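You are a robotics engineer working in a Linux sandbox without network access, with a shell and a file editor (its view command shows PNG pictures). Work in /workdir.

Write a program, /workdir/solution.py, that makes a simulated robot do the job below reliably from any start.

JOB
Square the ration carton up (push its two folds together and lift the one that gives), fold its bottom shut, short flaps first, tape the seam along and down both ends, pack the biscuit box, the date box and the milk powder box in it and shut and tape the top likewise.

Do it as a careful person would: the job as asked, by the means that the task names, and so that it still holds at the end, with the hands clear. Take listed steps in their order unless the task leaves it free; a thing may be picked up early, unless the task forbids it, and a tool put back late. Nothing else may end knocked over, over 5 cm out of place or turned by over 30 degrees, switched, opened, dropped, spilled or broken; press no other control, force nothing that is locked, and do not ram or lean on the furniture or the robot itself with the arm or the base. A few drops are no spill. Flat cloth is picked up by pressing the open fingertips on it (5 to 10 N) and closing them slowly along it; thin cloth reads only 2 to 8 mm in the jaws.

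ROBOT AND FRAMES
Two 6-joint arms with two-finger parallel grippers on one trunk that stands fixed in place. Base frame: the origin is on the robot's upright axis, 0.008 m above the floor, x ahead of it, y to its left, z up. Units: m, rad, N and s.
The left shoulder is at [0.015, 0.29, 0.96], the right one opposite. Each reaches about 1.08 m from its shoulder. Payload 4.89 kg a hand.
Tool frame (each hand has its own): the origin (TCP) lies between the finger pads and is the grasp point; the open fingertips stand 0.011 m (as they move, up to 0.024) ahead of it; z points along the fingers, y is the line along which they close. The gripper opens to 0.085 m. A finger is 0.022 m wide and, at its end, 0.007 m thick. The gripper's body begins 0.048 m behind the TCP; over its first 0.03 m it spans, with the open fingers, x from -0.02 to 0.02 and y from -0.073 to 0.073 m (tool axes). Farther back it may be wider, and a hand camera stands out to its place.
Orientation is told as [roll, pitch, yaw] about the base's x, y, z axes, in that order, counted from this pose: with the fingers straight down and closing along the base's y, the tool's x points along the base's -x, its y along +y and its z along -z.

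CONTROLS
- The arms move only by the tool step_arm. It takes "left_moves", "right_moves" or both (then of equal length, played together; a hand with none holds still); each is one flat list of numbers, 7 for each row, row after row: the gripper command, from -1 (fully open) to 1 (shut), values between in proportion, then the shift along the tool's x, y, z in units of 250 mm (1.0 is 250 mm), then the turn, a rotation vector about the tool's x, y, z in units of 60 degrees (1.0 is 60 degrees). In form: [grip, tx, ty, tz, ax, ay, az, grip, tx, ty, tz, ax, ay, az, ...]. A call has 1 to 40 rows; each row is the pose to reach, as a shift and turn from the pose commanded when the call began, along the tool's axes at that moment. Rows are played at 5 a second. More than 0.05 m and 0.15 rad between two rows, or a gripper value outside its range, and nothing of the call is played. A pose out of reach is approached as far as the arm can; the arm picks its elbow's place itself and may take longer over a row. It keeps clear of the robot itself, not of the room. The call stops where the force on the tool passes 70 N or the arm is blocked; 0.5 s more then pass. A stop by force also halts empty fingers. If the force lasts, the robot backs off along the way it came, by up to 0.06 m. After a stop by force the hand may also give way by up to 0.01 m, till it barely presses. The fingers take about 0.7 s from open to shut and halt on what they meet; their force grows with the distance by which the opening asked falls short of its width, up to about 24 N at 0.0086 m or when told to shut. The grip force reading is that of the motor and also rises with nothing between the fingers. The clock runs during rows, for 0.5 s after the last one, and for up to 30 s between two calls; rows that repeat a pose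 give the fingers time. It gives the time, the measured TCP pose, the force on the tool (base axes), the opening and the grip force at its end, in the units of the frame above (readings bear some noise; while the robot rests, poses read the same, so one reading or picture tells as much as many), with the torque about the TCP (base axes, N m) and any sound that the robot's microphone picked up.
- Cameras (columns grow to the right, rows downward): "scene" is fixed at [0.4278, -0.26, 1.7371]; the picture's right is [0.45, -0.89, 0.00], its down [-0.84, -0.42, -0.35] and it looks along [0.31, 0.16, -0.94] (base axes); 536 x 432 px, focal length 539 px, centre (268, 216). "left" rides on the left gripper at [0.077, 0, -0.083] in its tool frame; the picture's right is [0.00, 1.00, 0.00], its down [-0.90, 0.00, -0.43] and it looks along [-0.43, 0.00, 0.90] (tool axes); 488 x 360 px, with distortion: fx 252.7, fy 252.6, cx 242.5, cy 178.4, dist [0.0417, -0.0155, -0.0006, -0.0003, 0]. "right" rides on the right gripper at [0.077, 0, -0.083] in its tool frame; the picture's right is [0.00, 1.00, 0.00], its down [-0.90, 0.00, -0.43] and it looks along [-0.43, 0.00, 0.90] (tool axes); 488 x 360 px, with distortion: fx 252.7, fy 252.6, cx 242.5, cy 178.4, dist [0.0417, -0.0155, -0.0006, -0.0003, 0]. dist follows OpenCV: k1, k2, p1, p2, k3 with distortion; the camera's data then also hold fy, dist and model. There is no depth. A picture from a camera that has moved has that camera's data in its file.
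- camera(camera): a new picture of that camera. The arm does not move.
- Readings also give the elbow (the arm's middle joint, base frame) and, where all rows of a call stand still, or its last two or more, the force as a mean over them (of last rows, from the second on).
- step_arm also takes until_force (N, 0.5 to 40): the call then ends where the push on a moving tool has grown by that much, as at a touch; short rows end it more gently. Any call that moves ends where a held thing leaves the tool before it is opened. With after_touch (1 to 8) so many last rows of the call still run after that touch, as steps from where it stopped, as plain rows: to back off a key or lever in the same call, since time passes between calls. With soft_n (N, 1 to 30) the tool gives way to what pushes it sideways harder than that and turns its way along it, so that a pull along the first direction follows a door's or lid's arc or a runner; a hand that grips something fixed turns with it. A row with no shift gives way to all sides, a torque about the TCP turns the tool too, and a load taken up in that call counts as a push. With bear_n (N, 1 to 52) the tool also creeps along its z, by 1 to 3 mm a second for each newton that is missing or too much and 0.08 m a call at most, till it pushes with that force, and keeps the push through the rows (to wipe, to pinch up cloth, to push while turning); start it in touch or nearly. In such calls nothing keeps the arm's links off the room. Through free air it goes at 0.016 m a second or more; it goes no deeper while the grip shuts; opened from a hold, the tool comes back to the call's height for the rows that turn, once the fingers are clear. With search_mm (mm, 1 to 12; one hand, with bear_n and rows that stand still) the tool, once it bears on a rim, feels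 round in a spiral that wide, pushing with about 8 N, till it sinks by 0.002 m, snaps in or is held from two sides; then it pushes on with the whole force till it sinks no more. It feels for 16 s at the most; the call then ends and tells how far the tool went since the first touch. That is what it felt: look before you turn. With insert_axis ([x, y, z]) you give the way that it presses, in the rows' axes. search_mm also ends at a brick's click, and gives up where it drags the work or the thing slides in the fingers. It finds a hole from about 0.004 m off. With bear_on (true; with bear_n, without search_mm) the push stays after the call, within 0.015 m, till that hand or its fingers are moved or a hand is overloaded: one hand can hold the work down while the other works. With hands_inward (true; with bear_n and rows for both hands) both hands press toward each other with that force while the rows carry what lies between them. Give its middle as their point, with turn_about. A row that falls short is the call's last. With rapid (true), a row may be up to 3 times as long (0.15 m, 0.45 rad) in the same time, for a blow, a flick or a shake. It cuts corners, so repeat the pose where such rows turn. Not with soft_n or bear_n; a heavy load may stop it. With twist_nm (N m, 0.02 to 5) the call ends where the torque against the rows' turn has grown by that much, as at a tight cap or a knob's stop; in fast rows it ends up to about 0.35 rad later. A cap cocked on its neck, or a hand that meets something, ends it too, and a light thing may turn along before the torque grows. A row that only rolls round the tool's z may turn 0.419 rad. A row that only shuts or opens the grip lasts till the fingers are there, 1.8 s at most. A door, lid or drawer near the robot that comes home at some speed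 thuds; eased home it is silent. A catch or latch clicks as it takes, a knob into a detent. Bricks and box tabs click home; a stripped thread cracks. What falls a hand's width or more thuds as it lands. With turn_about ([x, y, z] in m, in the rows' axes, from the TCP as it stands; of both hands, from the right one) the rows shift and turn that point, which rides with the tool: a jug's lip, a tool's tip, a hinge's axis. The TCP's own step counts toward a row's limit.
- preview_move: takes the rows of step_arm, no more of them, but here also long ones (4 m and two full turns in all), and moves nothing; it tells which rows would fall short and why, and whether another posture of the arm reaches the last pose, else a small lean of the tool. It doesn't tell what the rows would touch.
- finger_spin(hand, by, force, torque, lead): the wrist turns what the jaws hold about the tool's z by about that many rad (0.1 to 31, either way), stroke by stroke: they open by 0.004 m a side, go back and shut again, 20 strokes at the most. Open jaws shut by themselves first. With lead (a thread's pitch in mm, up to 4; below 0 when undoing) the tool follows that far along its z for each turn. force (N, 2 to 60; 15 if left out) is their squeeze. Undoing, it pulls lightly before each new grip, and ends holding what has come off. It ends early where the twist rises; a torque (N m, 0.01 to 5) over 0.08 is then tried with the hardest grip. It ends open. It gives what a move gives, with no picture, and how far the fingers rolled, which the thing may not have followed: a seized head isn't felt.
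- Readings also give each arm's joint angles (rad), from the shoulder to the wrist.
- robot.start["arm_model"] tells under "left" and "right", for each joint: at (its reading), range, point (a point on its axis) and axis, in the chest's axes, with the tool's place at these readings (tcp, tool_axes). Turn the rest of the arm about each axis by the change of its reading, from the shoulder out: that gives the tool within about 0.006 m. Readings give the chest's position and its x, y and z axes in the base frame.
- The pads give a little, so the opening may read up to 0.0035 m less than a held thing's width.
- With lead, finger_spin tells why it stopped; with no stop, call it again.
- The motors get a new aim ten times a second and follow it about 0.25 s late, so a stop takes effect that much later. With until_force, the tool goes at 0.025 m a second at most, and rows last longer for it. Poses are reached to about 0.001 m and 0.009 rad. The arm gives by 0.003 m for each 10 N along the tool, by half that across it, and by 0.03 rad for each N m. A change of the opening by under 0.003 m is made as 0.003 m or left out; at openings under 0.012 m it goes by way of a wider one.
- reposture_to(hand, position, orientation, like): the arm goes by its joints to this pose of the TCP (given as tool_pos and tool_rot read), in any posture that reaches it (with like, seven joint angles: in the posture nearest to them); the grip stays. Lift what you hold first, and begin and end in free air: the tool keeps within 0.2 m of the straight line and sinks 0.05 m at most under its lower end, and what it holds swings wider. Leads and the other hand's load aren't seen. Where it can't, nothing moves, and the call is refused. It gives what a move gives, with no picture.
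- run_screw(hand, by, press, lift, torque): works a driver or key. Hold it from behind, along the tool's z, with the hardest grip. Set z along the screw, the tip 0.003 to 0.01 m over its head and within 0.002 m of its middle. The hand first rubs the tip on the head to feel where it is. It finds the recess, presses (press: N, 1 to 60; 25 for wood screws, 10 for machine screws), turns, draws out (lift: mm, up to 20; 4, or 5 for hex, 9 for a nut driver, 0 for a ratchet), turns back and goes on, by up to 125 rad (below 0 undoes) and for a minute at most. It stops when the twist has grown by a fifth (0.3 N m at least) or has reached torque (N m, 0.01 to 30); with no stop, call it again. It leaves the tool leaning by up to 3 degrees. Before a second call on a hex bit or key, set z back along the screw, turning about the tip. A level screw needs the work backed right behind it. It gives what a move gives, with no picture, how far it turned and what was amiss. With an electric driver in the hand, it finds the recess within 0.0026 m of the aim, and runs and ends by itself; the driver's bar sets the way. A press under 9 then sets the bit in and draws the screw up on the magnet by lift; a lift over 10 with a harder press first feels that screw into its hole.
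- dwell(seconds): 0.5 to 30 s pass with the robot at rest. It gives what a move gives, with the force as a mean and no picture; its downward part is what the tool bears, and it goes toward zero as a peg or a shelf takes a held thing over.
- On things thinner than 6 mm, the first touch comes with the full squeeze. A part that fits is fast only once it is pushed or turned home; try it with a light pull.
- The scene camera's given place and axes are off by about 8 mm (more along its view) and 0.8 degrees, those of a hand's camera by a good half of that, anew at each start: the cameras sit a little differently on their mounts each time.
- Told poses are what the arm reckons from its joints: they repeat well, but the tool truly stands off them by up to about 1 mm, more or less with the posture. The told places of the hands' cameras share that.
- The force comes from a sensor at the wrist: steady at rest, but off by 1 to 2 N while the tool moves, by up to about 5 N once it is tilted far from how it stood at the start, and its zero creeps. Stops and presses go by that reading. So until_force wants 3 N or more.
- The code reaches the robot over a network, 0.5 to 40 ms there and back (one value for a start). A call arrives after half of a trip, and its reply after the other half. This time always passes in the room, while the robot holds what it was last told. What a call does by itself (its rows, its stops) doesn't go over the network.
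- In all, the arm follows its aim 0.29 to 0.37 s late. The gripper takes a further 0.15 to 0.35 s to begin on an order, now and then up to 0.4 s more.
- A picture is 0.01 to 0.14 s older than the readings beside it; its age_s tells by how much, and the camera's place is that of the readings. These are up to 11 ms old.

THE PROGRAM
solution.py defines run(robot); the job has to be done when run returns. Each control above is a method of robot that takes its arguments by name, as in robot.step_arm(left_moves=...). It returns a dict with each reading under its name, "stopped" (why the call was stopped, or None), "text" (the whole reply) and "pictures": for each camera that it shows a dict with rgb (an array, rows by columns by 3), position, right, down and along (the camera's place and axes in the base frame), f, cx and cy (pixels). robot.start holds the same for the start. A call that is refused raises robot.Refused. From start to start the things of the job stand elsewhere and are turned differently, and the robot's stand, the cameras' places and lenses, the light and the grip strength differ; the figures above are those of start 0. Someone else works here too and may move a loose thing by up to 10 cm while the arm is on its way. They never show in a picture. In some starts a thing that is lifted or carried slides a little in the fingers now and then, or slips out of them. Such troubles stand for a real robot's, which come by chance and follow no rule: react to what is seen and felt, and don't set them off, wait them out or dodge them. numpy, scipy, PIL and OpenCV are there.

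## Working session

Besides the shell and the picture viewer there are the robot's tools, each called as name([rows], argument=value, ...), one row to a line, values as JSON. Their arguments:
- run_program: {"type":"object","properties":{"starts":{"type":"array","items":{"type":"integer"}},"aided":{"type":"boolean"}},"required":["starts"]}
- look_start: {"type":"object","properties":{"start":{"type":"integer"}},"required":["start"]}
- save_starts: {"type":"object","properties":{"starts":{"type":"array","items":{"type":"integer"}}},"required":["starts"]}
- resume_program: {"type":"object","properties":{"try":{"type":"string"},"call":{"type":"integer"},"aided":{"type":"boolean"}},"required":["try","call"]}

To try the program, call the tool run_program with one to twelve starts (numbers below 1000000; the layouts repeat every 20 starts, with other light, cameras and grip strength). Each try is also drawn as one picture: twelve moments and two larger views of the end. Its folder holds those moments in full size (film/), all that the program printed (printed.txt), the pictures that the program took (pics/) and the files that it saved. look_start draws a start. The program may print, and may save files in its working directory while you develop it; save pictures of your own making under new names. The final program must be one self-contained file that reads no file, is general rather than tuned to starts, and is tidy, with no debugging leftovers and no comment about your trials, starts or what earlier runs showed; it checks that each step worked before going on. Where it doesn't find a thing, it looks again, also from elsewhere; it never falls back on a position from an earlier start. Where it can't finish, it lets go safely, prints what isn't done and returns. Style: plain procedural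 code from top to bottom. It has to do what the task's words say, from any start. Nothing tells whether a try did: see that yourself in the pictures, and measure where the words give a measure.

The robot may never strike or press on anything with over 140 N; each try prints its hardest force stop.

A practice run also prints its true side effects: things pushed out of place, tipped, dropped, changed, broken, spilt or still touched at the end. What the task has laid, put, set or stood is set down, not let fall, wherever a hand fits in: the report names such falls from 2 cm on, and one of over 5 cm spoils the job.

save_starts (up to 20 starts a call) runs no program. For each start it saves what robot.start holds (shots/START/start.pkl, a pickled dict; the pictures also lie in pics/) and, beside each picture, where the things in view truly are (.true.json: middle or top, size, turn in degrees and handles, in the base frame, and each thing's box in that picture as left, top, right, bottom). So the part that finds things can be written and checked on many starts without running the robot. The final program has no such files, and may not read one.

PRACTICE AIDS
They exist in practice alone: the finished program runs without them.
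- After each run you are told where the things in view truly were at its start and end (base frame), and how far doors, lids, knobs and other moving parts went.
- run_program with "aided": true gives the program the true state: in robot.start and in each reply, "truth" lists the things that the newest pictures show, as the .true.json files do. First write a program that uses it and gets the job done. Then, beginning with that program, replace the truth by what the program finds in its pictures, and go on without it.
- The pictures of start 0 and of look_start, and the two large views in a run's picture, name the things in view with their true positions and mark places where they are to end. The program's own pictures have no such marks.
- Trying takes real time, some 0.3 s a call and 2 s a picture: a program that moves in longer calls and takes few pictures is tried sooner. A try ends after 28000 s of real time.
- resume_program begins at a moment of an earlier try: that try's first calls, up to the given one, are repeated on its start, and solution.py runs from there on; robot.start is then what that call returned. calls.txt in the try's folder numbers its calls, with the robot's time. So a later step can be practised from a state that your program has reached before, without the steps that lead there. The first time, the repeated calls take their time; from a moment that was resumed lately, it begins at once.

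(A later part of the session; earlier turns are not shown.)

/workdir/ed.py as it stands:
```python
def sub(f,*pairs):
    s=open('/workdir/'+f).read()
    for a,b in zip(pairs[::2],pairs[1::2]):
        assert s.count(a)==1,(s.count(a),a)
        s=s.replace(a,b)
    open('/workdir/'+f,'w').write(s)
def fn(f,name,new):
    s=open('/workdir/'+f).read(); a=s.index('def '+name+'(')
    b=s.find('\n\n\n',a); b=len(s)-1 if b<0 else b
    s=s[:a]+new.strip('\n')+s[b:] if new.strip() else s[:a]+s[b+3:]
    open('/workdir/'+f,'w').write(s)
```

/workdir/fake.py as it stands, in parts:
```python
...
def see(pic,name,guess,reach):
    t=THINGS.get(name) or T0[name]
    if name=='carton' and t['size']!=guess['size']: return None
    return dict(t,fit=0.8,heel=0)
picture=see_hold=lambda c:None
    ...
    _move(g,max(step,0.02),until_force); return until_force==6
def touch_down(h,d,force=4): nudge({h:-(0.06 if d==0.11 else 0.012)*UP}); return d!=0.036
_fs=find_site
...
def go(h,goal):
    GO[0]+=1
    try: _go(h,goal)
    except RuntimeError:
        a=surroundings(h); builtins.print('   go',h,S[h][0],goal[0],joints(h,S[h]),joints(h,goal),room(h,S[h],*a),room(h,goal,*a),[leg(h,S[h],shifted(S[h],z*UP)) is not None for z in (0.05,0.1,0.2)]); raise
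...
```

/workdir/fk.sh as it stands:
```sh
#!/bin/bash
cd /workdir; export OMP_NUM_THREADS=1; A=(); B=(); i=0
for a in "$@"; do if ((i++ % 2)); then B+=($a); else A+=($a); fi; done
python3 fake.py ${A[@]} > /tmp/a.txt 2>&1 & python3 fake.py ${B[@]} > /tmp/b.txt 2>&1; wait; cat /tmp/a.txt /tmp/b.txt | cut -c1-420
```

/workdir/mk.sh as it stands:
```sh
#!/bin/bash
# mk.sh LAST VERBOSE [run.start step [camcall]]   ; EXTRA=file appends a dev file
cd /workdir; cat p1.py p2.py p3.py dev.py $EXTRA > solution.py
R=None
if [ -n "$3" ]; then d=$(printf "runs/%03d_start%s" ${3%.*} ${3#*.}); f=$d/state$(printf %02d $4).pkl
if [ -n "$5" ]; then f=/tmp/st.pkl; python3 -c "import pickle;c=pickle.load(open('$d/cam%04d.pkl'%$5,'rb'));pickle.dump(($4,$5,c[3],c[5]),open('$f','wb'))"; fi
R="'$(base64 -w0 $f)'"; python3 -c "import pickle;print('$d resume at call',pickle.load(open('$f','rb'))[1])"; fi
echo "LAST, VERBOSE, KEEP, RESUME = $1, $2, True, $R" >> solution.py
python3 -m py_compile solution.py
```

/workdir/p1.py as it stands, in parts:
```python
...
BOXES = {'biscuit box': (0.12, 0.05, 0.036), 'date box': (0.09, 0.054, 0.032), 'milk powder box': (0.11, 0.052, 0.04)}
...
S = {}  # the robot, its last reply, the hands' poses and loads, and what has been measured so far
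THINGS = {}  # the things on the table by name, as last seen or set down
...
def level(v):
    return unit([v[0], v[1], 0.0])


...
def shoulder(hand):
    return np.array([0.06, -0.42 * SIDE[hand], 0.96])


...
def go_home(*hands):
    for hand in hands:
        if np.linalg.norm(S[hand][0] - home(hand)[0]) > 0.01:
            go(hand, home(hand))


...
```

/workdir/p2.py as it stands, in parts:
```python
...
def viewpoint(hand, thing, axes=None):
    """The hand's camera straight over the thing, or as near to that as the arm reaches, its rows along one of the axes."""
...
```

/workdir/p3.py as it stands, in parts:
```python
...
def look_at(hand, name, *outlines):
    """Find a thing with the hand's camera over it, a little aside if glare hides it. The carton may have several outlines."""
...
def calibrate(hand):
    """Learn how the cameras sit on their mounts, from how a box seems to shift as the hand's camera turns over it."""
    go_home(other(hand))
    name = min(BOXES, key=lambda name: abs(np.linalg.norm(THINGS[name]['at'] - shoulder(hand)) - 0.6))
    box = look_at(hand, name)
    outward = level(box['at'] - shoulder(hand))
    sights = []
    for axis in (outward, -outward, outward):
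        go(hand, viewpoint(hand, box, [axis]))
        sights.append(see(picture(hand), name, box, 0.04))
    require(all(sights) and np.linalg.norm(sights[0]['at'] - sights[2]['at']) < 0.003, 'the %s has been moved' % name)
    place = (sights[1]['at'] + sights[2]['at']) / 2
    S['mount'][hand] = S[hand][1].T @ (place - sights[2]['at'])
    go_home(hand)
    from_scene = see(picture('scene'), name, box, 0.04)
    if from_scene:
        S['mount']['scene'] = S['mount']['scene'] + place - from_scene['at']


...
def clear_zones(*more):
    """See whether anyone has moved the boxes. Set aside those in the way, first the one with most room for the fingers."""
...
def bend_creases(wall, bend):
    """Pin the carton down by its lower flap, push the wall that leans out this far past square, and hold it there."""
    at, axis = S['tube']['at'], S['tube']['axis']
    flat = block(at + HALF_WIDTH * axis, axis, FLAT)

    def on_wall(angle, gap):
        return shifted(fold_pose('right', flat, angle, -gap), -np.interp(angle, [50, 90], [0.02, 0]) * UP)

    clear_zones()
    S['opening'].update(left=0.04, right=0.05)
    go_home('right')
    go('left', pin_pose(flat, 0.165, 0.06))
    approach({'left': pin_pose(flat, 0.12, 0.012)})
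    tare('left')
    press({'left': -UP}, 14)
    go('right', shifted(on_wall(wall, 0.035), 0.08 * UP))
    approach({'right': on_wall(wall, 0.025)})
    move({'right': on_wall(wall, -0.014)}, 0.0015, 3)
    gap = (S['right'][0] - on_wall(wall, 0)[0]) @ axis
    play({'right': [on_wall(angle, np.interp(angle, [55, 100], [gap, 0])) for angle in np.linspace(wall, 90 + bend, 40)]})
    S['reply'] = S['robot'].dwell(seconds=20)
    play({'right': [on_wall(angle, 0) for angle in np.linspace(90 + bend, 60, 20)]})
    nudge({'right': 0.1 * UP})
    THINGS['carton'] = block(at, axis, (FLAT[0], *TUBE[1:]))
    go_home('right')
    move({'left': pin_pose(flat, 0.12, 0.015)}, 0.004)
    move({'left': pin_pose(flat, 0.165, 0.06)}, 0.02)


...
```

View /workdir/v/in.png

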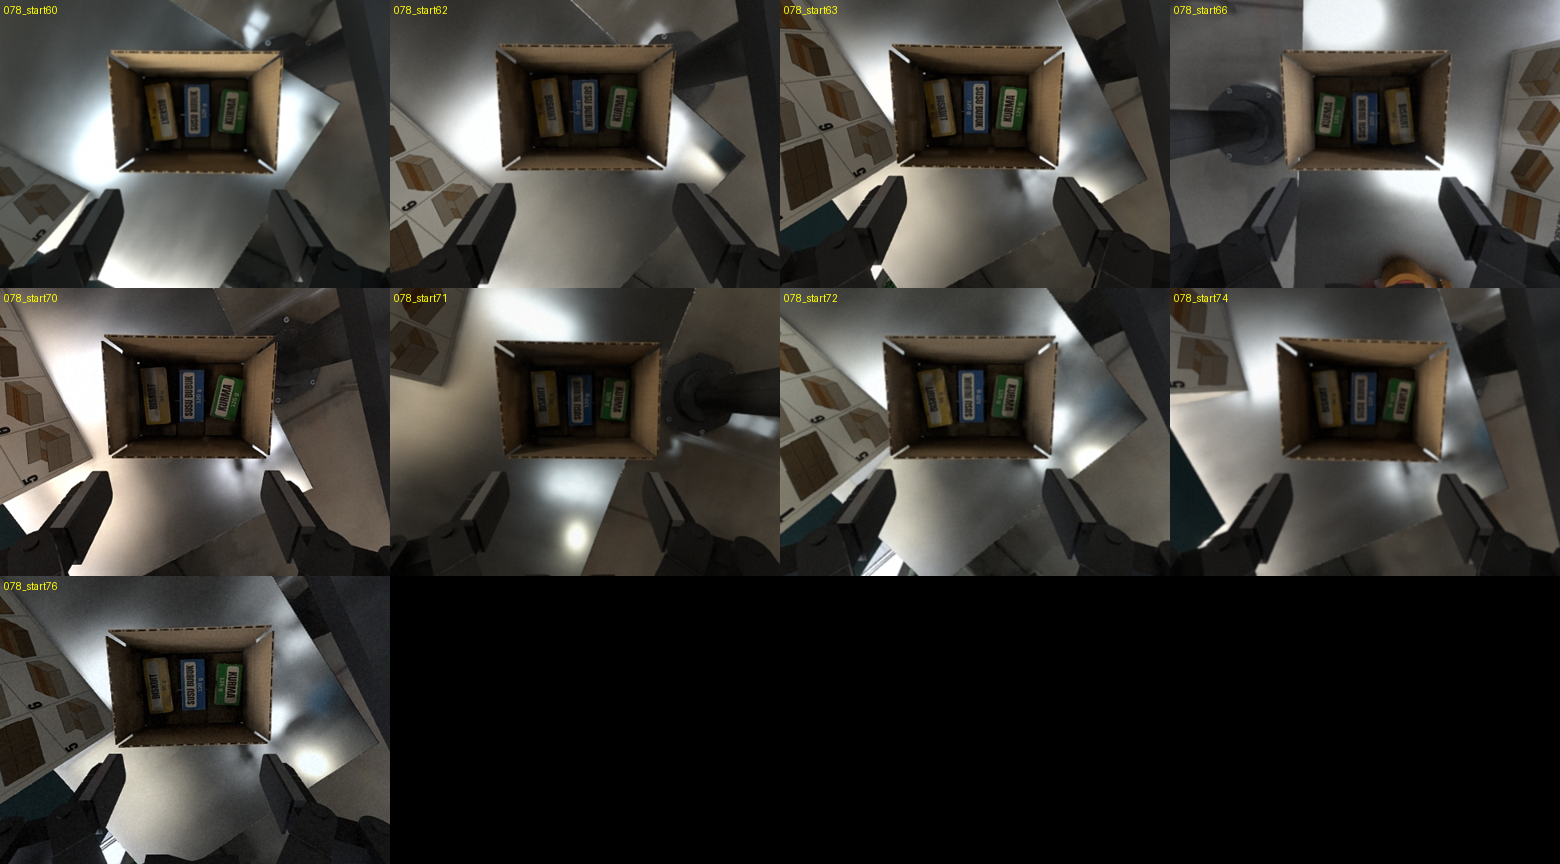

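View /workdir/v/tp.png

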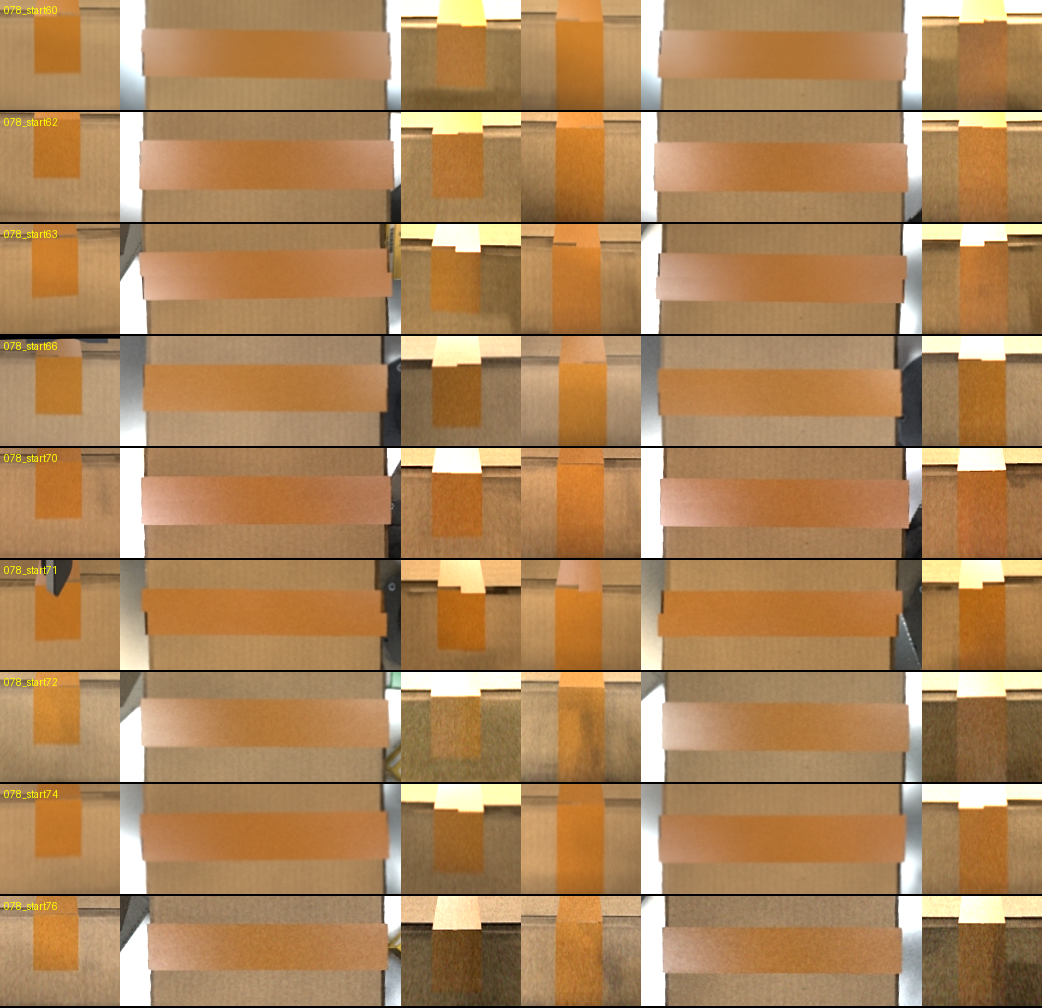

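```bash
cd /workdir && cat > e.py <<'EOF'
from ed import *
sub('p3.py',
'''    name = min(BOXES, key=lambda name: abs(np.linalg.norm(THINGS[name]['at'] - shoulder(hand)) - 0.6))
    box = look_at(hand, name)
    outward = level(box['at'] - shoulder(hand))
    sights = []
    for axis in (outward, -outward, outward):
        go(hand, viewpoint(hand, box, [axis]))
        sights.append(see(picture(hand), name, box, 0.04))
''', '''    for name in sorted(BOXES, key=lambda name: abs(np.linalg.norm(THINGS[name]['at'] - shoulder(hand)) - 0.6)):
        box = look_at(hand, name)
        outward = level(box['at'] - shoulder(hand))
        sights = []
        for axis in (outward, -outward, outward):
            go(hand, viewpoint(hand, box, [axis]))
            sights.append(see(picture(hand), name, box, 0.04))
        if all(sights):
            break
''',
'''    clear_zones()
    S['opening'].update(left=0.04, right=0.05)
    go_home('right')
''', '''    clear_zones()
    S['opening'].update(left=0.04, right=0.05)
''')
sub('fake.py', "(0.06 if d==0.11 else 0.012)", "(0.08 if d==0.13 else 0.012)")
EOF
python3 e.py && tail -22 fake.py && timeout 560 ./fk.sh 0 1 2 3 4 5 6 7 8 9
```

```text
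    except RuntimeError:
        a=surroundings(h); builtins.print('   go',h,S[h][0],goal[0],joints(h,S[h]),joints(h,goal),room(h,S[h],*a),room(h,goal,*a),[leg(h,S[h],shifted(S[h],z*UP)) is not None for z in (0.05,0.1,0.2)]); raise
_pb=park_box
def park_box(*a): SITES['parks']=SITES.get('parks',0)+1; plan(arg,a[1]); _pb(*a)
import builtins
def print(*a):
    e=sys.exc_info()[1]
    if e: builtins.print('   !!',e,[(f.name,f.lineno) for f in traceback.extract_tb(e.__traceback__)][1:]); raise SystemExit
for arg in sys.argv[1:]:
    s,_,seed=arg.partition(':'); S.clear(); W.clear(); SITES={}; WALLS=[23,80,90]; t0=time.time()
    T0,TB=pickle.load(open(f'v/things{s}.pkl','rb'))
    if 'tape gun' not in T0:
        import json,glob
        g=[t for f in glob.glob(f'shots/{s}/pics/*.true.json') for t in (lambda j:j if isinstance(j,list) else j['things'])(json.load(open(f))) if 'gun' in t['name']]
        T0['tape gun']=dict(at=np.array([*g[0]['centre'][:2],0.74]),axis=heading(g[0]['yaw']),size=GUN_SIZE) if g else dict(at=T0['carton']['at']+0.33*T0['carton']['axis'],axis=leftward(T0['carton']['axis']),size=GUN_SIZE)
    if seed:
        g=np.random.default_rng(int(seed)); sh=np.append(g.normal(0,0.008,2),0)
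        for t in (*T0.values(),TB): t['at']=t['at']+sh+np.append(g.normal(0,0.005,2),0); t['axis']=turn(UP,g.normal(0,1))@t['axis']
    R=Robot()
    try: run(R)
    except SystemExit: pass
    builtins.print(arg,str(SITES).replace("'",'').replace('array',''),'t=%.0f cpu=%.0f'%(R.t,time.time()-t0),*['\n      %s %s'%kv for kv in W.items()],flush=True)
0 {s: [ 0.69 -0.09] -78 m0.025, c: [0.53 0.01] 160 m0.026, parks: 3, gun: [(0, 48, 0)@0.00, (0, 48, 0)@0.00]} t=1068 cpu=12
2 {s: [ 0.69 -0.08] -79 m0.025, c: [0.55 0.03] 160 m0.026, parks: 3, gun: [(0, 48, 0)@0.00, (0, 48, 0)@0.00]} t=1086 cpu=10
4 {s: [ 0.51 -0.13] -85 m0.024, c: [ 0.5  -0.01] 142 m0.023, parks: 3, gun: [(0, 48, 8)@0.00, (0, 48, 8)@0.00]} t=1002 cpu=30
6 {s: [ 0.71 -0.16] -84 m0.024, c: [ 0.65 -0.07] 170 m0.026, parks: 2, gun: [(0, 48, 0)@0.00, (0, 48, 0)@0.00]} t=1069 cpu=10
8 {s: [ 0.6  -0.27] -89 m0.024, c: [0.53 0.01] 160 m0.026, parks: 3, gun: [(0, 48, 0)@0.00, (0, 48, 0)@0.00]} t=989 cpu=11
1 {s: [ 0.55 -0.29] -102 m0.028, c: [0.53 0.01] 160 m0.026, parks: 3, gun: [(0, 44, 0)@0.00, (0, 44, 0)@0.00]} t=989 cpu=17 
      stand (0.0, 'do_job:1647/put_gun_back:1279/set_gun_down:1259')
3 {s: [ 0.54 -0.2 ] -92 m0.028, c: [0.53 0.03] 150 m0.026, parks: 2, gun: [(0, 48, 0)@0.00, (0, 48, 0)@0.00]} t=1000 cpu=11
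5 {s: [ 0.51 -0.14] -86 m0.026, c: [ 0.51 -0.  ] 156 m0.019, parks: 2, gun: [(0, 40, 4)@0.00, (0, 40, 4)@0.00]} t=952 cpu=33 
      leaflet (0.001, 'do_job:1649/tip_carton:1450/tip_over:1430')
7 {s: [ 0.5  -0.14] -93 m0.028, c: [0.53 0.01] 160 m0.026, parks: 2, gun: [(0, 20, 0)@0.00, (0, 48, 0)@0.14, (0, 48, 0)@0.11, (0, 20, 0)@0.11]} t=1030 cpu=28 
      stand (-0.005, 'do_job:1647/put_gun_back:1279/set_gun_down:1259')
9 {s: [ 0.64 -0.17] -92 m0.028, c: [0.57 0.03] 160 m0.026, parks: 3, gun: [(0, 48, 0)@0.00, (0, 48, 0)@0.00]} t=1030 cpu=8
```

```bash
cd /workdir && ./mk.sh 99 1
```

```text
(no output)
```

run_program(starts=[67,61,68,79,80,81,82,83,84,85])

```text
start 67: the program ran to its end; ended at 1508 s after 693 calls; force stops 0; side effects: none; picture: runs/079_start67/film.png
truly, at the start (base frame, m): ration carton middle [0.471, -0.069, 0.752], turned -83.0 degrees; biscuit box middle [0.526, 0.202, 0.768], turned -42.0 degrees; ration carton inside top [0.427, -0.074, 0.838], turned -83.0 degrees; date box middle [0.803, 0.128, 0.766], turned -159.0 degrees; milk powder box middle [0.684, 0.091, 0.77], turned -87.0 degrees; ration carton back wall middle [0.492, -0.237, 0.761], turned to 178.0 degrees (shut 90.0, open 0.0); ration carton back top flap middle [0.585, -0.226, 0.761], turned to 0.0 degrees (shut 90.0, open 0.0); ration carton back bottom flap middle [0.399, -0.249, 0.761], turned to 0.0 degrees (shut 90.0, open 0.0); ration carton front top flap middle [0.564, -0.057, 0.752], turned to 0.0 degrees (shut 90.0, open 0.0); ration carton left wall middle [0.466, -0.034, 0.759], turned to 2.0 degrees (shut 90.0, open 0.0); leaflet middle [0.814, -0.226, 0.883], turned -112.0 degrees; red tape gun middle [0.487, -0.475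, 0.779], turned -8.0 degrees; ration carton front bottom flap middle [0.378, -0.081, 0.752], turned to 0.0 degrees (shut 90.0, open 0.0); ration carton left top flap middle [0.556, -0.023, 0.759], turned to 0.0 degrees (shut 90.0, open 0.0); ration carton left bottom flap middle [0.377, -0.045, 0.759], turned to 0.0 degrees (shut 90.0, open 0.0)
truly, at the end (base frame, m): ration carton middle [0.496, -0.07, 0.802], turned 159.0 degrees; biscuit box middle [0.598, -0.022, 0.775], turned -101.0 degrees; ration carton inside top [0.527, 0.011, 0.758], turned 159.0 degrees; date box middle [0.449, 0.032, 0.773], turned 65.0 degrees; milk powder box middle [0.521, 0.005, 0.773], turned -109.0 degrees; red tape gun middle [0.487, -0.476, 0.779], turned -8.0 degrees
truly, parts that move: ration carton back wall turns from 90 (shut) to 0 (open) degrees: 178 at the start, 49.3 to 178 on the way, 92.2 at the end; ration carton back top flap turns from 90 (shut) to 0 (open) degrees: 0 at the start, 0 to 90.3 on the way, 90.2 at the end; ration carton back bottom flap turns from 90 (shut) to 0 (open) degrees: 0 at the start, 0 to 90.3 on the way, 90 at the end; ration carton front top flap turns from 90 (shut) to 0 (open) degrees: 0 at the start, -1.2 to 90.3 on the way, 90.2 at the end; ration carton left wall turns from 90 (shut) to 0 (open) degrees: 2 at the start, 2 to 130.7 on the way, 87.8 at the end; ration carton front bottom flap turns from 90 (shut) to 0 (open) degrees: 0 at the start, -0.3 to 90.3 on the way, 90 at the end; ration carton left top flap turns from 90 (shut) to 0 (open) degrees: 0 at the start, 0 to 92.2 on the way, 90 at the end; ration carton left bottom flap turns from 90 (shut) to 0 (open) degrees: 0 at the start, -0.2 to 92.5 on the way, 89.7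 at the end
Trying again, since the biscuit box seems to have been moved
The carton is packed and taped.

start 61: the program ran to its end; ended at 1580 s after 737 calls; force stops 0; side effects: none; picture: runs/079_start61/film.png
truly, at the start (base frame, m): ration carton middle [0.427, -0.284, 0.737], turned -101.0 degrees; biscuit box middle [0.395, 0.052, 0.753], turned -140.0 degrees; ration carton inside top [0.383, -0.276, 0.823], turned -101.0 degrees; date box middle [0.401, -0.076, 0.751], turned -157.0 degrees; milk powder box middle [0.624, -0.037, 0.755], turned 108.0 degrees; red tape gun middle [0.372, -0.723, 0.764], turned -1.0 degrees; ration carton right top flap middle [0.476, -0.503, 0.74], turned to -0.0 degrees (shut 90.0, open 0.0); ration carton back top flap middle [0.487, -0.469, 0.746], turned to 0.0 degrees (shut 90.0, open 0.0); ration carton back wall middle [0.395, -0.451, 0.746], turned to 178.0 degrees (shut 90.0, open 0.0); ration carton left top flap middle [0.522, -0.267, 0.743], turned to 0.0 degrees (shut 90.0, open 0.0); ration carton left wall middle [0.434, -0.25, 0.743], turned to 2.0 degrees (shut 90.0, open 0.0); leaflet middle [0.797, -0.443, 0.867], turned -101.0 degrees; ration carton front top flap middle [0.519, -0.302, 0.737], turned to 0.0 degrees (shut 90.0, open 0.0); ration carton back bottom flap middle [0.303, -0.433, 0.746], turned to 0.0 degrees (shut 90.0, open 0.0); ration carton left bottom flap middle [0.345, -0.233, 0.743], turned to 0.0 degrees (shut 90.0, open 0.0); ration carton front bottom flap middle [0.335, -0.267, 0.737], turned to 0.0 degrees (shut 90.0, open 0.0)
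truly, at the end (base frame, m): ration carton middle [0.499, -0.075, 0.787], turned 163.0 degrees; biscuit box middle [0.594, -0.017, 0.76], turned 84.0 degrees; ration carton inside top [0.524, 0.008, 0.743], turned 163.0 degrees; date box middle [0.444, 0.026, 0.758], turned 66.0 degrees; milk powder box middle [0.518, -0.002, 0.758], turned 72.0 degrees
truly, parts that move: ration carton right top flap turns from 90 (shut) to 0 (open) degrees: -0 at the start, -0 to 91.2 on the way, 90 at the end; ration carton back top flap turns from 90 (shut) to 0 (open) degrees: 0 at the start, 0 to 90.3 on the way, 90.2 at the end; ration carton back wall turns from 90 (shut) to 0 (open) degrees: 178 at the start, 46.8 to 178 on the way, 91.1 at the end; ration carton left top flap turns from 90 (shut) to 0 (open) degrees: 0 at the start, 0 to 91.1 on the way, 90 at the end; ration carton left wall turns from 90 (shut) to 0 (open) degrees: 2 at the start, 2 to 133.2 on the way, 88.9 at the end; ration carton front top flap turns from 90 (shut) to 0 (open) degrees: 0 at the start, -1.8 to 90.3 on the way, 90.1 at the end; ration carton back bottom flap turns from 90 (shut) to 0 (open) degrees: 0 at the start, 0 to 90.3 on the way, 90 at the end; ration carton left bottom flap turns from 90 (shut) to 0 (open) degrees: 0 at the start, -0.1 to 93.4 on the way, 89.7 at the end
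Trying again, since the fingers missed the biscuit box
The carton is packed and taped.

start 68: the program ran to its end; ended at 1486 s after 694 calls; force stops 0; side effects: none; picture: runs/079_start68/film.png
truly, at the start (base frame, m): ration carton middle [0.582, -0.187, 0.744], turned -78.0 degrees; biscuit box middle [0.5, 0.028, 0.76], turned -14.0 degrees; ration carton inside top [0.539, -0.196, 0.831], turned -78.0 degrees; date box middle [0.443, 0.165, 0.758], turned -122.0 degrees; milk powder box middle [0.61, 0.197, 0.762], turned -108.0 degrees; ration carton back wall middle [0.616, -0.353, 0.754], turned to 178.0 degrees (shut 90.0, open 0.0); ration carton back top flap middle [0.708, -0.334, 0.754], turned to 0.0 degrees (shut 90.0, open 0.0); leaflet middle [0.865, -0.297, 0.875], turned -86.0 degrees; ration carton back bottom flap middle [0.524, -0.372, 0.754], turned to 0.0 degrees (shut 90.0, open 0.0); ration carton front top flap middle [0.674, -0.168, 0.744], turned to 0.0 degrees (shut 90.0, open 0.0); ration carton left wall middle [0.575, -0.152, 0.751], turned to 2.0 degrees (shut 90.0, open 0.0); ration carton left top flap middle [0.663, -0.134, 0.751], turned to 0.0 degrees (shut 90.0, open 0.0); ration carton front bottom flap middle [0.49, -0.206, 0.744], turned to 0.0 degrees (shut 90.0, open 0.0); ration carton left bottom flap middle [0.487, -0.17, 0.751], turned to 0.0 degrees (shut 90.0, open 0.0); red tape gun middle [0.722, -0.601, 0.771], turned 6.0 degrees
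truly, at the end (base frame, m): ration carton middle [0.497, -0.074, 0.794], turned 159.0 degrees; biscuit box middle [0.597, -0.029, 0.767], turned -108.0 degrees; ration carton inside top [0.529, 0.007, 0.75], turned 159.0 degrees; date box middle [0.451, 0.03, 0.765], turned 64.0 degrees; milk powder box middle [0.524, 0.0, 0.766], turned 69.0 degrees
truly, parts that move: ration carton back wall turns from 90 (shut) to 0 (open) degrees: 178 at the start, 49.1 to 178 on the way, 91.7 at the end; ration carton back top flap turns from 90 (shut) to 0 (open) degrees: 0 at the start, 0 to 90.3 on the way, 90.2 at the end; ration carton back bottom flap turns from 90 (shut) to 0 (open) degrees: 0 at the start, 0 to 90.3 on the way, 90 at the end; ration carton front top flap turns from 90 (shut) to 0 (open) degrees: 0 at the start, -1.7 to 90.3 on the way, 90.1 at the end; ration carton left wall turns from 90 (shut) to 0 (open) degrees: 2 at the start, 2 to 130.9 on the way, 88.3 at the end; ration carton left top flap turns from 90 (shut) to 0 (open) degrees: 0 at the start, -0.1 to 91.7 on the way, 90 at the end; ration carton front bottom flap turns from 90 (shut) to 0 (open) degrees: 0 at the start, 0 to 90.3 on the way, 90 at the end; ration carton left bottom flap turns from 90 (shut) to 0 (open) degrees: 0 at the start, -0.4 to 92.6 on the way, 89.7 at the end
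The carton is packed and taped.

start 79: the program ran to its end; ended at 1596 s after 750 calls; force stops 0; side effects: none; picture: runs/079_start79/film.png
truly, at the start (base frame, m): ration carton middle [0.485, -0.18, 0.748], turned -104.0 degrees; biscuit box middle [0.372, 0.06, 0.764], turned -104.0 degrees; ration carton inside top [0.442, -0.169, 0.835], turned -104.0 degrees; date box middle [0.528, 0.031, 0.762], turned -130.0 degrees; milk powder box middle [0.654, 0.195, 0.766], turned -179.0 degrees; ration carton back top flap middle [0.534, -0.368, 0.758], turned to 0.0 degrees (shut 90.0, open 0.0); ration carton back wall middle [0.443, -0.345, 0.758], turned to 178.0 degrees (shut 90.0, open 0.0); ration carton front top flap middle [0.576, -0.203, 0.748], turned to 0.0 degrees (shut 90.0, open 0.0); ration carton left top flap middle [0.581, -0.168, 0.755], turned to 0.0 degrees (shut 90.0, open 0.0); leaflet middle [0.826, -0.333, 0.879], turned -105.0 degrees; ration carton back bottom flap middle [0.352, -0.322, 0.758], turned to 0.0 degrees (shut 90.0, open 0.0); ration carton left wall middle [0.493, -0.146, 0.755], turned to 2.0 degrees (shut 90.0, open 0.0); ration carton front bottom flap middle [0.394, -0.157, 0.748], turned to 0.0 degrees (shut 90.0, open 0.0); ration carton left bottom flap middle [0.406, -0.124, 0.755], turned to 0.0 degrees (shut 90.0, open 0.0); red tape gun middle [0.494, -0.686, 0.775], turned 26.0 degrees
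truly, at the end (base frame, m): ration carton middle [0.507, -0.065, 0.799], turned 163.0 degrees; biscuit box middle [0.605, -0.016, 0.771], turned -105.0 degrees; ration carton inside top [0.532, 0.018, 0.754], turned 163.0 degrees; date box middle [0.453, 0.032, 0.769], turned 69.0 degrees; milk powder box middle [0.529, 0.01, 0.77], turned 73.0 degrees
truly, parts that move: ration carton back top flap turns from 90 (shut) to 0 (open) degrees: 0 at the start, 0 to 90.3 on the way, 90.2 at the end; ration carton back wall turns from 90 (shut) to 0 (open) degrees: 178 at the start, 47.1 to 178 on the way, 90.2 at the end; ration carton front top flap turns from 90 (shut) to 0 (open) degrees: 0 at the start, -1.6 to 90.3 on the way, 90.2 at the end; ration carton left top flap turns from 90 (shut) to 0 (open) degrees: 0 at the start, 0 to 91.9 on the way, 90 at the end; ration carton back bottom flap turns from 90 (shut) to 0 (open) degrees: 0 at the start, 0 to 90.3 on the way, 90 at the end; ration carton left wall turns from 90 (shut) to 0 (open) degrees: 2 at the start, 2 to 132.9 on the way, 89.8 at the end; ration carton front bottom flap turns from 90 (shut) to 0 (open) degrees: 0 at the start, -0.2 to 90.3 on the way, 90 at the end; ration carton left bottom flap turns from 90 (shut) to 0 (open) degrees: 0 at the start, -0.1 to 92.6 on the way, 89.7 at the end
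Trying again, since the biscuit box slipped out of the fingers
Trying again, since the date box slipped out of the fingers
The carton is packed and taped.

start 80: the program ran to its end; ended at 1718 s after 754 calls; force stops 0; side effects: none; picture: runs/079_start80/film.png
truly, at the start (base frame, m): ration carton middle [0.697, -0.189, 0.739], turned -49.0 degrees; biscuit box middle [0.494, 0.052, 0.756], turned -106.0 degrees; ration carton inside top [0.663, -0.219, 0.826], turned -49.0 degrees; date box middle [0.733, 0.071, 0.754], turned -52.0 degrees; milk powder box middle [0.613, 0.162, 0.758], turned -49.0 degrees; ration carton back bottom flap middle [0.738, -0.379, 0.749], turned to 0.0 degrees (shut 90.0, open 0.0); ration carton front bottom flap middle [0.626, -0.251, 0.739], turned to 0.0 degrees (shut 90.0, open 0.0); ration carton left bottom flap middle [0.606, -0.222, 0.746], turned to 0.0 degrees (shut 90.0, open 0.0); ration carton back wall middle [0.808, -0.317, 0.749], turned to 178.0 degrees (shut 90.0, open 0.0); ration carton left wall middle [0.673, -0.163, 0.746], turned to 2.0 degrees (shut 90.0, open 0.0); ration carton back top flap middle [0.879, -0.256, 0.749], turned to 0.0 degrees (shut 90.0, open 0.0); ration carton front top flap middle [0.767, -0.128, 0.739], turned to 0.0 degrees (shut 90.0, open 0.0); ration carton left top flap middle [0.741, -0.104, 0.746], turned to 0.0 degrees (shut 90.0, open 0.0)
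truly, at the end (base frame, m): ration carton middle [0.497, -0.075, 0.79], turned 161.0 degrees; biscuit box middle [0.599, -0.026, 0.763], turned -103.0 degrees; ration carton inside top [0.525, 0.007, 0.745], turned 161.0 degrees; date box middle [0.449, 0.025, 0.761], turned -115.0 degrees; milk powder box middle [0.524, -0.001, 0.761], turned -108.0 degrees
truly, parts that move: ration carton back bottom flap turns from 90 (shut) to 0 (open) degrees: 0 at the start, -1.5 to 90.3 on the way, 90 at the end; ration carton front bottom flap turns from 90 (shut) to 0 (open) degrees: 0 at the start, -0.2 to 90.3 on the way, 90 at the end; ration carton left bottom flap turns from 90 (shut) to 0 (open) degrees: 0 at the start, -0.1 to 92.4 on the way, 89.7 at the end; ration carton back wall turns from 90 (shut) to 0 (open) degrees: 178 at the start, 45.9 to 178 on the way, 88.1 at the end; ration carton left wall turns from 90 (shut) to 0 (open) degrees: 2 at the start, 2 to 134.1 on the way, 91.9 at the end; ration carton back top flap turns from 90 (shut) to 0 (open) degrees: 0 at the start, -1.1 to 90.3 on the way, 90.2 at the end; ration carton front top flap turns from 90 (shut) to 0 (open) degrees: 0 at the start, -0.6 to 90.3 on the way, 90.2 at the end; ration carton left top flap turns from 90 (shut) to 0 (open) degrees: 0 at the start, -0.3 to 92.8 on the way, 90 at the end
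Trying again, since the tape gun has shifted in the fingers
The carton is packed and taped.

start 81: the program ran to its end; ended at 1452 s after 667 calls; force stops 0; side effects: none; picture: runs/079_start81/film.png
truly, at the start (base frame, m): ration carton middle [0.427, -0.284, 0.746], turned -101.0 degrees; biscuit box middle [0.395, 0.052, 0.762], turned -140.0 degrees; ration carton inside top [0.383, -0.276, 0.832], turned -101.0 degrees; date box middle [0.401, -0.076, 0.76], turned -157.0 degrees; milk powder box middle [0.624, -0.037, 0.764], turned 108.0 degrees; ration carton back top flap middle [0.487, -0.469, 0.755], turned to 0.0 degrees (shut 90.0, open 0.0); ration carton back wall middle [0.395, -0.451, 0.755], turned to 178.0 degrees (shut 90.0, open 0.0); ration carton front top flap middle [0.519, -0.302, 0.746], turned to 0.0 degrees (shut 90.0, open 0.0); ration carton left top flap middle [0.522, -0.267, 0.753], turned to 0.0 degrees (shut 90.0, open 0.0); ration carton back bottom flap middle [0.303, -0.433, 0.755], turned to 0.0 degrees (shut 90.0, open 0.0); ration carton left wall middle [0.434, -0.25, 0.753], turned to 2.0 degrees (shut 90.0, open 0.0); leaflet middle [0.797, -0.443, 0.877], turned -101.0 degrees; ration carton front bottom flap middle [0.335, -0.267, 0.746], turned to 0.0 degrees (shut 90.0, open 0.0); ration carton left bottom flap middle [0.345, -0.233, 0.753], turned to 0.0 degrees (shut 90.0, open 0.0); red tape gun middle [0.372, -0.723, 0.773], turned -1.0 degrees
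truly, at the end (base frame, m): ration carton middle [0.496, -0.072, 0.796], turned 161.0 degrees; biscuit box middle [0.595, -0.018, 0.769], turned 84.0 degrees; ration carton inside top [0.525, 0.01, 0.752], turned 161.0 degrees; date box middle [0.445, 0.03, 0.767], turned 63.0 degrees; milk powder box middle [0.52, 0.002, 0.767], turned 71.0 degrees
truly, parts that move: ration carton back top flap turns from 90 (shut) to 0 (open) degrees: 0 at the start, 0 to 90.3 on the way, 90.2 at the end; ration carton back wall turns from 90 (shut) to 0 (open) degrees: 178 at the start, 49.7 to 178 on the way, 90.8 at the end; ration carton front top flap turns from 90 (shut) to 0 (open) degrees: 0 at the start, -1.6 to 90.3 on the way, 90.2 at the end; ration carton left top flap turns from 90 (shut) to 0 (open) degrees: 0 at the start, -0.1 to 92.7 on the way, 89.9 at the end; ration carton back bottom flap turns from 90 (shut) to 0 (open) degrees: 0 at the start, 0 to 90.3 on the way, 90 at the end; ration carton left wall turns from 90 (shut) to 0 (open) degrees: 2 at the start, 2 to 130.3 on the way, 89.2 at the end; ration carton front bottom flap turns from 90 (shut) to 0 (open) degrees: 0 at the start, 0 to 90.3 on the way, 90 at the end; ration carton left bottom flap turns from 90 (shut) to 0 (open) degrees: 0 at the start, -0.3 to 92.9 on the way, 89.7 at the end
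The carton is packed and taped.

start 82: the program ran to its end; ended at 1471 s after 692 calls; force stops 0; side effects: none; picture: runs/079_start82/film.png
truly, at the start (base frame, m): ration carton middle [0.658, -0.137, 0.735], turned -69.0 degrees; biscuit box middle [0.456, 0.019, 0.751], turned 163.0 degrees; ration carton inside top [0.616, -0.153, 0.822], turned -69.0 degrees; date box middle [0.533, 0.101, 0.749], turned -44.0 degrees; milk powder box middle [0.654, 0.161, 0.753], turned 170.0 degrees; ration carton back wall middle [0.72, -0.295, 0.745], turned to 178.0 degrees (shut 90.0, open 0.0); ration carton back bottom flap middle [0.632, -0.329, 0.745], turned to 0.0 degrees (shut 90.0, open 0.0); ration carton back top flap middle [0.807, -0.261, 0.745], turned to 0.0 degrees (shut 90.0, open 0.0); ration carton front bottom flap middle [0.571, -0.171, 0.735], turned to 0.0 degrees (shut 90.0, open 0.0); ration carton left wall middle [0.645, -0.104, 0.742], turned to 2.0 degrees (shut 90.0, open 0.0); ration carton left bottom flap middle [0.561, -0.137, 0.742], turned to 0.0 degrees (shut 90.0, open 0.0); ration carton front top flap middle [0.745, -0.103, 0.735], turned to 0.0 degrees (shut 90.0, open 0.0); red tape gun middle [0.924, -0.401, 0.762], turned 30.0 degrees; ration carton left top flap middle [0.729, -0.071, 0.742], turned to 0.0 degrees (shut 90.0, open 0.0)
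truly, at the end (base frame, m): ration carton middle [0.533, -0.05, 0.786], turned 160.0 degrees; biscuit box middle [0.632, 0.0, 0.759], turned 82.0 degrees; ration carton inside top [0.563, 0.031, 0.741], turned 160.0 degrees; date box middle [0.483, 0.049, 0.757], turned -115.0 degrees; milk powder box middle [0.557, 0.021, 0.757], turned 70.0 degrees
truly, parts that move: ration carton back wall turns from 90 (shut) to 0 (open) degrees: 178 at the start, 49.2 to 178 on the way, 91.6 at the end; ration carton back bottom flap turns from 90 (shut) to 0 (open) degrees: 0 at the start, 0 to 90.3 on the way, 90 at the end; ration carton back top flap turns from 90 (shut) to 0 (open) degrees: 0 at the start, 0 to 90.3 on the way, 90.2 at the end; ration carton front bottom flap turns from 90 (shut) to 0 (open) degrees: 0 at the start, 0 to 90.3 on the way, 90 at the end; ration carton left wall turns from 90 (shut) to 0 (open) degrees: 2 at the start, 2 to 130.8 on the way, 88.4 at the end; ration carton left bottom flap turns from 90 (shut) to 0 (open) degrees: 0 at the start, -0.2 to 91.9 on the way, 89.7 at the end; ration carton front top flap turns from 90 (shut) to 0 (open) degrees: 0 at the start, -2.3 to 90.3 on the way, 90.2 at the end; ration carton left top flap turns from 90 (shut) to 0 (open) degrees: 0 at the start, 0 to 91.9 on the way, 90 at the end
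The carton is packed and taped.

start 83: the program ran to its end; ended at 1481 s after 682 calls; force stops 0; side effects: none; picture: runs/079_start83/film.png
truly, at the start (base frame, m): ration carton middle [0.533, -0.178, 0.74], turned -82.0 degrees; biscuit box middle [0.33, 0.141, 0.757], turned 74.0 degrees; ration carton inside top [0.488, -0.184, 0.827], turned -82.0 degrees; date box middle [0.465, 0.098, 0.755], turned 60.0 degrees; milk powder box middle [0.633, 0.176, 0.759], turned -163.0 degrees; ration carton back wall middle [0.558, -0.346, 0.75], turned to 178.0 degrees (shut 90.0, open 0.0); ration carton back bottom flap middle [0.465, -0.36, 0.75], turned to 0.0 degrees (shut 90.0, open 0.0); ration carton back top flap middle [0.65, -0.332, 0.75], turned to 0.0 degrees (shut 90.0, open 0.0); ration carton front bottom flap middle [0.44, -0.192, 0.74], turned to 0.0 degrees (shut 90.0, open 0.0); ration carton left wall middle [0.527, -0.143, 0.747], turned to 2.0 degrees (shut 90.0, open 0.0); ration carton left bottom flap middle [0.438, -0.156, 0.747], turned to 0.0 degrees (shut 90.0, open 0.0); ration carton front top flap middle [0.625, -0.164, 0.74], turned to 0.0 degrees (shut 90.0, open 0.0); ration carton left top flap middle [0.616, -0.13, 0.747], turned to 0.0 degrees (shut 90.0, open 0.0); red tape gun middle [0.635, -0.539, 0.768], turned 13.0 degrees; leaflet middle [0.853, -0.134, 0.871], turned -77.0 degrees
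truly, at the end (base frame, m): ration carton middle [0.49, -0.033, 0.791], turned 151.0 degrees; biscuit box middle [0.598, -0.003, 0.764], turned 67.0 degrees; ration carton inside top [0.533, 0.042, 0.746], turned 151.0 degrees; date box middle [0.46, 0.074, 0.762], turned -126.0 degrees; milk powder box middle [0.529, 0.037, 0.762], turned 61.0 degrees
truly, parts that move: ration carton back wall turns from 90 (shut) to 0 (open) degrees: 178 at the start, 48.9 to 178 on the way, 90.7 at the end; ration carton back bottom flap turns from 90 (shut) to 0 (open) degrees: 0 at the start, 0 to 90.3 on the way, 90 at the end; ration carton back top flap turns from 90 (shut) to 0 (open) degrees: 0 at the start, 0 to 90.3 on the way, 90.2 at the end; ration carton front bottom flap turns from 90 (shut) to 0 (open) degrees: 0 at the start, 0 to 90.3 on the way, 90 at the end; ration carton left wall turns from 90 (shut) to 0 (open) degrees: 2 at the start, 2 to 131.1 on the way, 89.3 at the end; ration carton left bottom flap turns from 90 (shut) to 0 (open) degrees: 0 at the start, -0.2 to 92.7 on the way, 89.7 at the end; ration carton front top flap turns from 90 (shut) to 0 (open) degrees: 0 at the start, -1.9 to 90.3 on the way, 90.1 at the end; ration carton left top flap turns from 90 (shut) to 0 (open) degrees: 0 at the start, 0 to 91.7 on the way, 90 at the end
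Trying again, since the milk powder box slipped out of the fingers
Trying again, since the tape gun slipped out of the fingers
The carton is packed and taped.

start 84: the program ran to its end; ended at 1683 s after 770 calls; force stops 0; side effects: none; picture: runs/079_start84/film.png
truly, at the start (base frame, m): biscuit box middle [0.472, 0.186, 0.766], turned 33.0 degrees; ration carton inside top [0.299, -0.043, 0.837], turned -84.0 degrees; date box middle [0.519, 0.054, 0.764], turned -174.0 degrees; milk powder box middle [0.625, 0.173, 0.768], turned -28.0 degrees; leaflet middle [0.779, -0.187, 0.881], turned -86.0 degrees; ration carton back top flap middle [0.454, -0.199, 0.76], turned to 0.0 degrees (shut 90.0, open 0.0); ration carton right top flap middle [0.453, -0.234, 0.753], turned to -0.0 degrees (shut 90.0, open 0.0); ration carton back wall middle [0.36, -0.208, 0.76], turned to 178.0 degrees (shut 90.0, open 0.0); ration carton front top flap middle [0.437, -0.03, 0.75], turned to 0.0 degrees (shut 90.0, open 0.0); ration carton right wall middle [0.364, -0.243, 0.753], turned to 2.0 degrees (shut 90.0, open 0.0); ration carton left top flap middle [0.43, 0.005, 0.757], turned to 0.0 degrees (shut 90.0, open 0.0); ration carton left wall middle [0.34, -0.004, 0.757], turned to 2.0 degrees (shut 90.0, open 0.0); ration carton back bottom flap middle [0.267, -0.217, 0.76], turned to 0.0 degrees (shut 90.0, open 0.0); ration carton right bottom flap middle [0.274, -0.252, 0.753], turned to -0.0 degrees (shut 90.0, open 0.0); red tape gun middle [0.472, -0.533, 0.777], turned 16.0 degrees
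truly, at the end (base frame, m): ration carton middle [0.435, -0.068, 0.8], turned 145.0 degrees; biscuit box middle [0.546, -0.048, 0.773], turned -118.0 degrees; ration carton inside top [0.486, 0.003, 0.756], turned 145.0 degrees; date box middle [0.419, 0.044, 0.771], turned 43.0 degrees; milk powder box middle [0.481, -0.005, 0.772], turned -125.0 degrees; red tape gun middle [0.471, -0.563, 0.777], turned 17.0 degrees
truly, parts that move: ration carton back top flap turns from 90 (shut) to 0 (open) degrees: 0 at the start, -0.1 to 90.3 on the way, 90.2 at the end; ration carton right top flap turns from 90 (shut) to 0 (open) degrees: -0 at the start, -0 to 92.3 on the way, 90 at the end; ration carton back wall turns from 90 (shut) to 0 (open) degrees: 178 at the start, 46.6 to 178 on the way, 90.2 at the end; ration carton front top flap turns from 90 (shut) to 0 (open) degrees: 0 at the start, -2.6 to 90.3 on the way, 90.2 at the end; ration carton right wall turns from 90 (shut) to 0 (open) degrees: 2 at the start, 2 to 133.4 on the way, 89.8 at the end; ration carton left top flap turns from 90 (shut) to 0 (open) degrees: 0 at the start, 0 to 92.4 on the way, 90 at the end; ration carton left wall turns from 90 (shut) to 0 (open) degrees: 2 at the start, 2 to 126.9 on the way, 89.8 at the end; ration carton back bottom flap turns from 90 (shut) to 0 (open) degrees: 0 at the start, 0 to 90.3 on the way, 90 at the end
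The carton is packed and taped.

start 85: the program ran to its end; ended at 1509 s after 691 calls; force stops 0; side effects: none; picture: runs/079_start85/film.png
truly, at the start (base frame, m): ration carton middle [0.48, -0.117, 0.746], turned -88.0 degrees; biscuit box middle [0.435, 0.238, 0.762], turned -172.0 degrees; ration carton inside top [0.435, -0.119, 0.832], turned -88.0 degrees; date box middle [0.376, 0.088, 0.76], turned 76.0 degrees; milk powder box middle [0.591, 0.187, 0.764], turned 45.0 degrees; ration carton front top flap middle [0.573, -0.113, 0.746], turned to 0.0 degrees (shut 90.0, open 0.0); ration carton back top flap middle [0.581, -0.283, 0.755], turned to 0.0 degrees (shut 90.0, open 0.0); ration carton back wall middle [0.487, -0.287, 0.755], turned to 178.0 degrees (shut 90.0, open 0.0); ration carton left top flap middle [0.568, -0.079, 0.753], turned to 0.0 degrees (shut 90.0, open 0.0); ration carton left wall middle [0.478, -0.082, 0.753], turned to 2.0 degrees (shut 90.0, open 0.0); ration carton front bottom flap middle [0.386, -0.121, 0.746], turned to 0.0 degrees (shut 90.0, open 0.0); ration carton left bottom flap middle [0.388, -0.086, 0.753], turned to 0.0 degrees (shut 90.0, open 0.0); ration carton back bottom flap middle [0.393, -0.291, 0.755], turned to 0.0 degrees (shut 90.0, open 0.0); leaflet middle [0.812, -0.056, 0.877], turned -85.0 degrees; red tape gun middle [0.548, -0.479, 0.773], turned 16.0 degrees
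truly, at the end (base frame, m): ration carton middle [0.48, -0.087, 0.796], turned 157.0 degrees; biscuit box middle [0.58, -0.042, 0.769], turned 75.0 degrees; ration carton inside top [0.513, -0.007, 0.752], turned 157.0 degrees; date box middle [0.434, 0.016, 0.767], turned 60.0 degrees; milk powder box middle [0.506, -0.016, 0.767], turned -111.0 degrees
truly, parts that move: ration carton front top flap turns from 90 (shut) to 0 (open) degrees: 0 at the start, -1.6 to 90.3 on the way, 90.1 at the end; ration carton back top flap turns from 90 (shut) to 0 (open) degrees: 0 at the start, 0 to 90.3 on the way, 90.2 at the end; ration carton back wall turns from 90 (shut) to 0 (open) degrees: 178 at the start, 47.4 to 178 on the way, 91.3 at the end; ration carton left top flap turns from 90 (shut) to 0 (open) degrees: 0 at the start, -0.1 to 92.6 on the way, 89.9 at the end; ration carton left wall turns from 90 (shut) to 0 (open) degrees: 2 at the start, 2 to 132.6 on the way, 88.7 at the end; ration carton front bottom flap turns from 90 (shut) to 0 (open) degrees: 0 at the start, 0 to 90.3 on the way, 90 at the end; ration carton left bottom flap turns from 90 (shut) to 0 (open) degrees: 0 at the start, -0.4 to 92.8 on the way, 89.7 at the end; ration carton back bottom flap turns from 90 (shut) to 0 (open) degrees: 0 at the start, 0 to 90.3 on the way, 90 at the end
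The carton is packed and taped.
```

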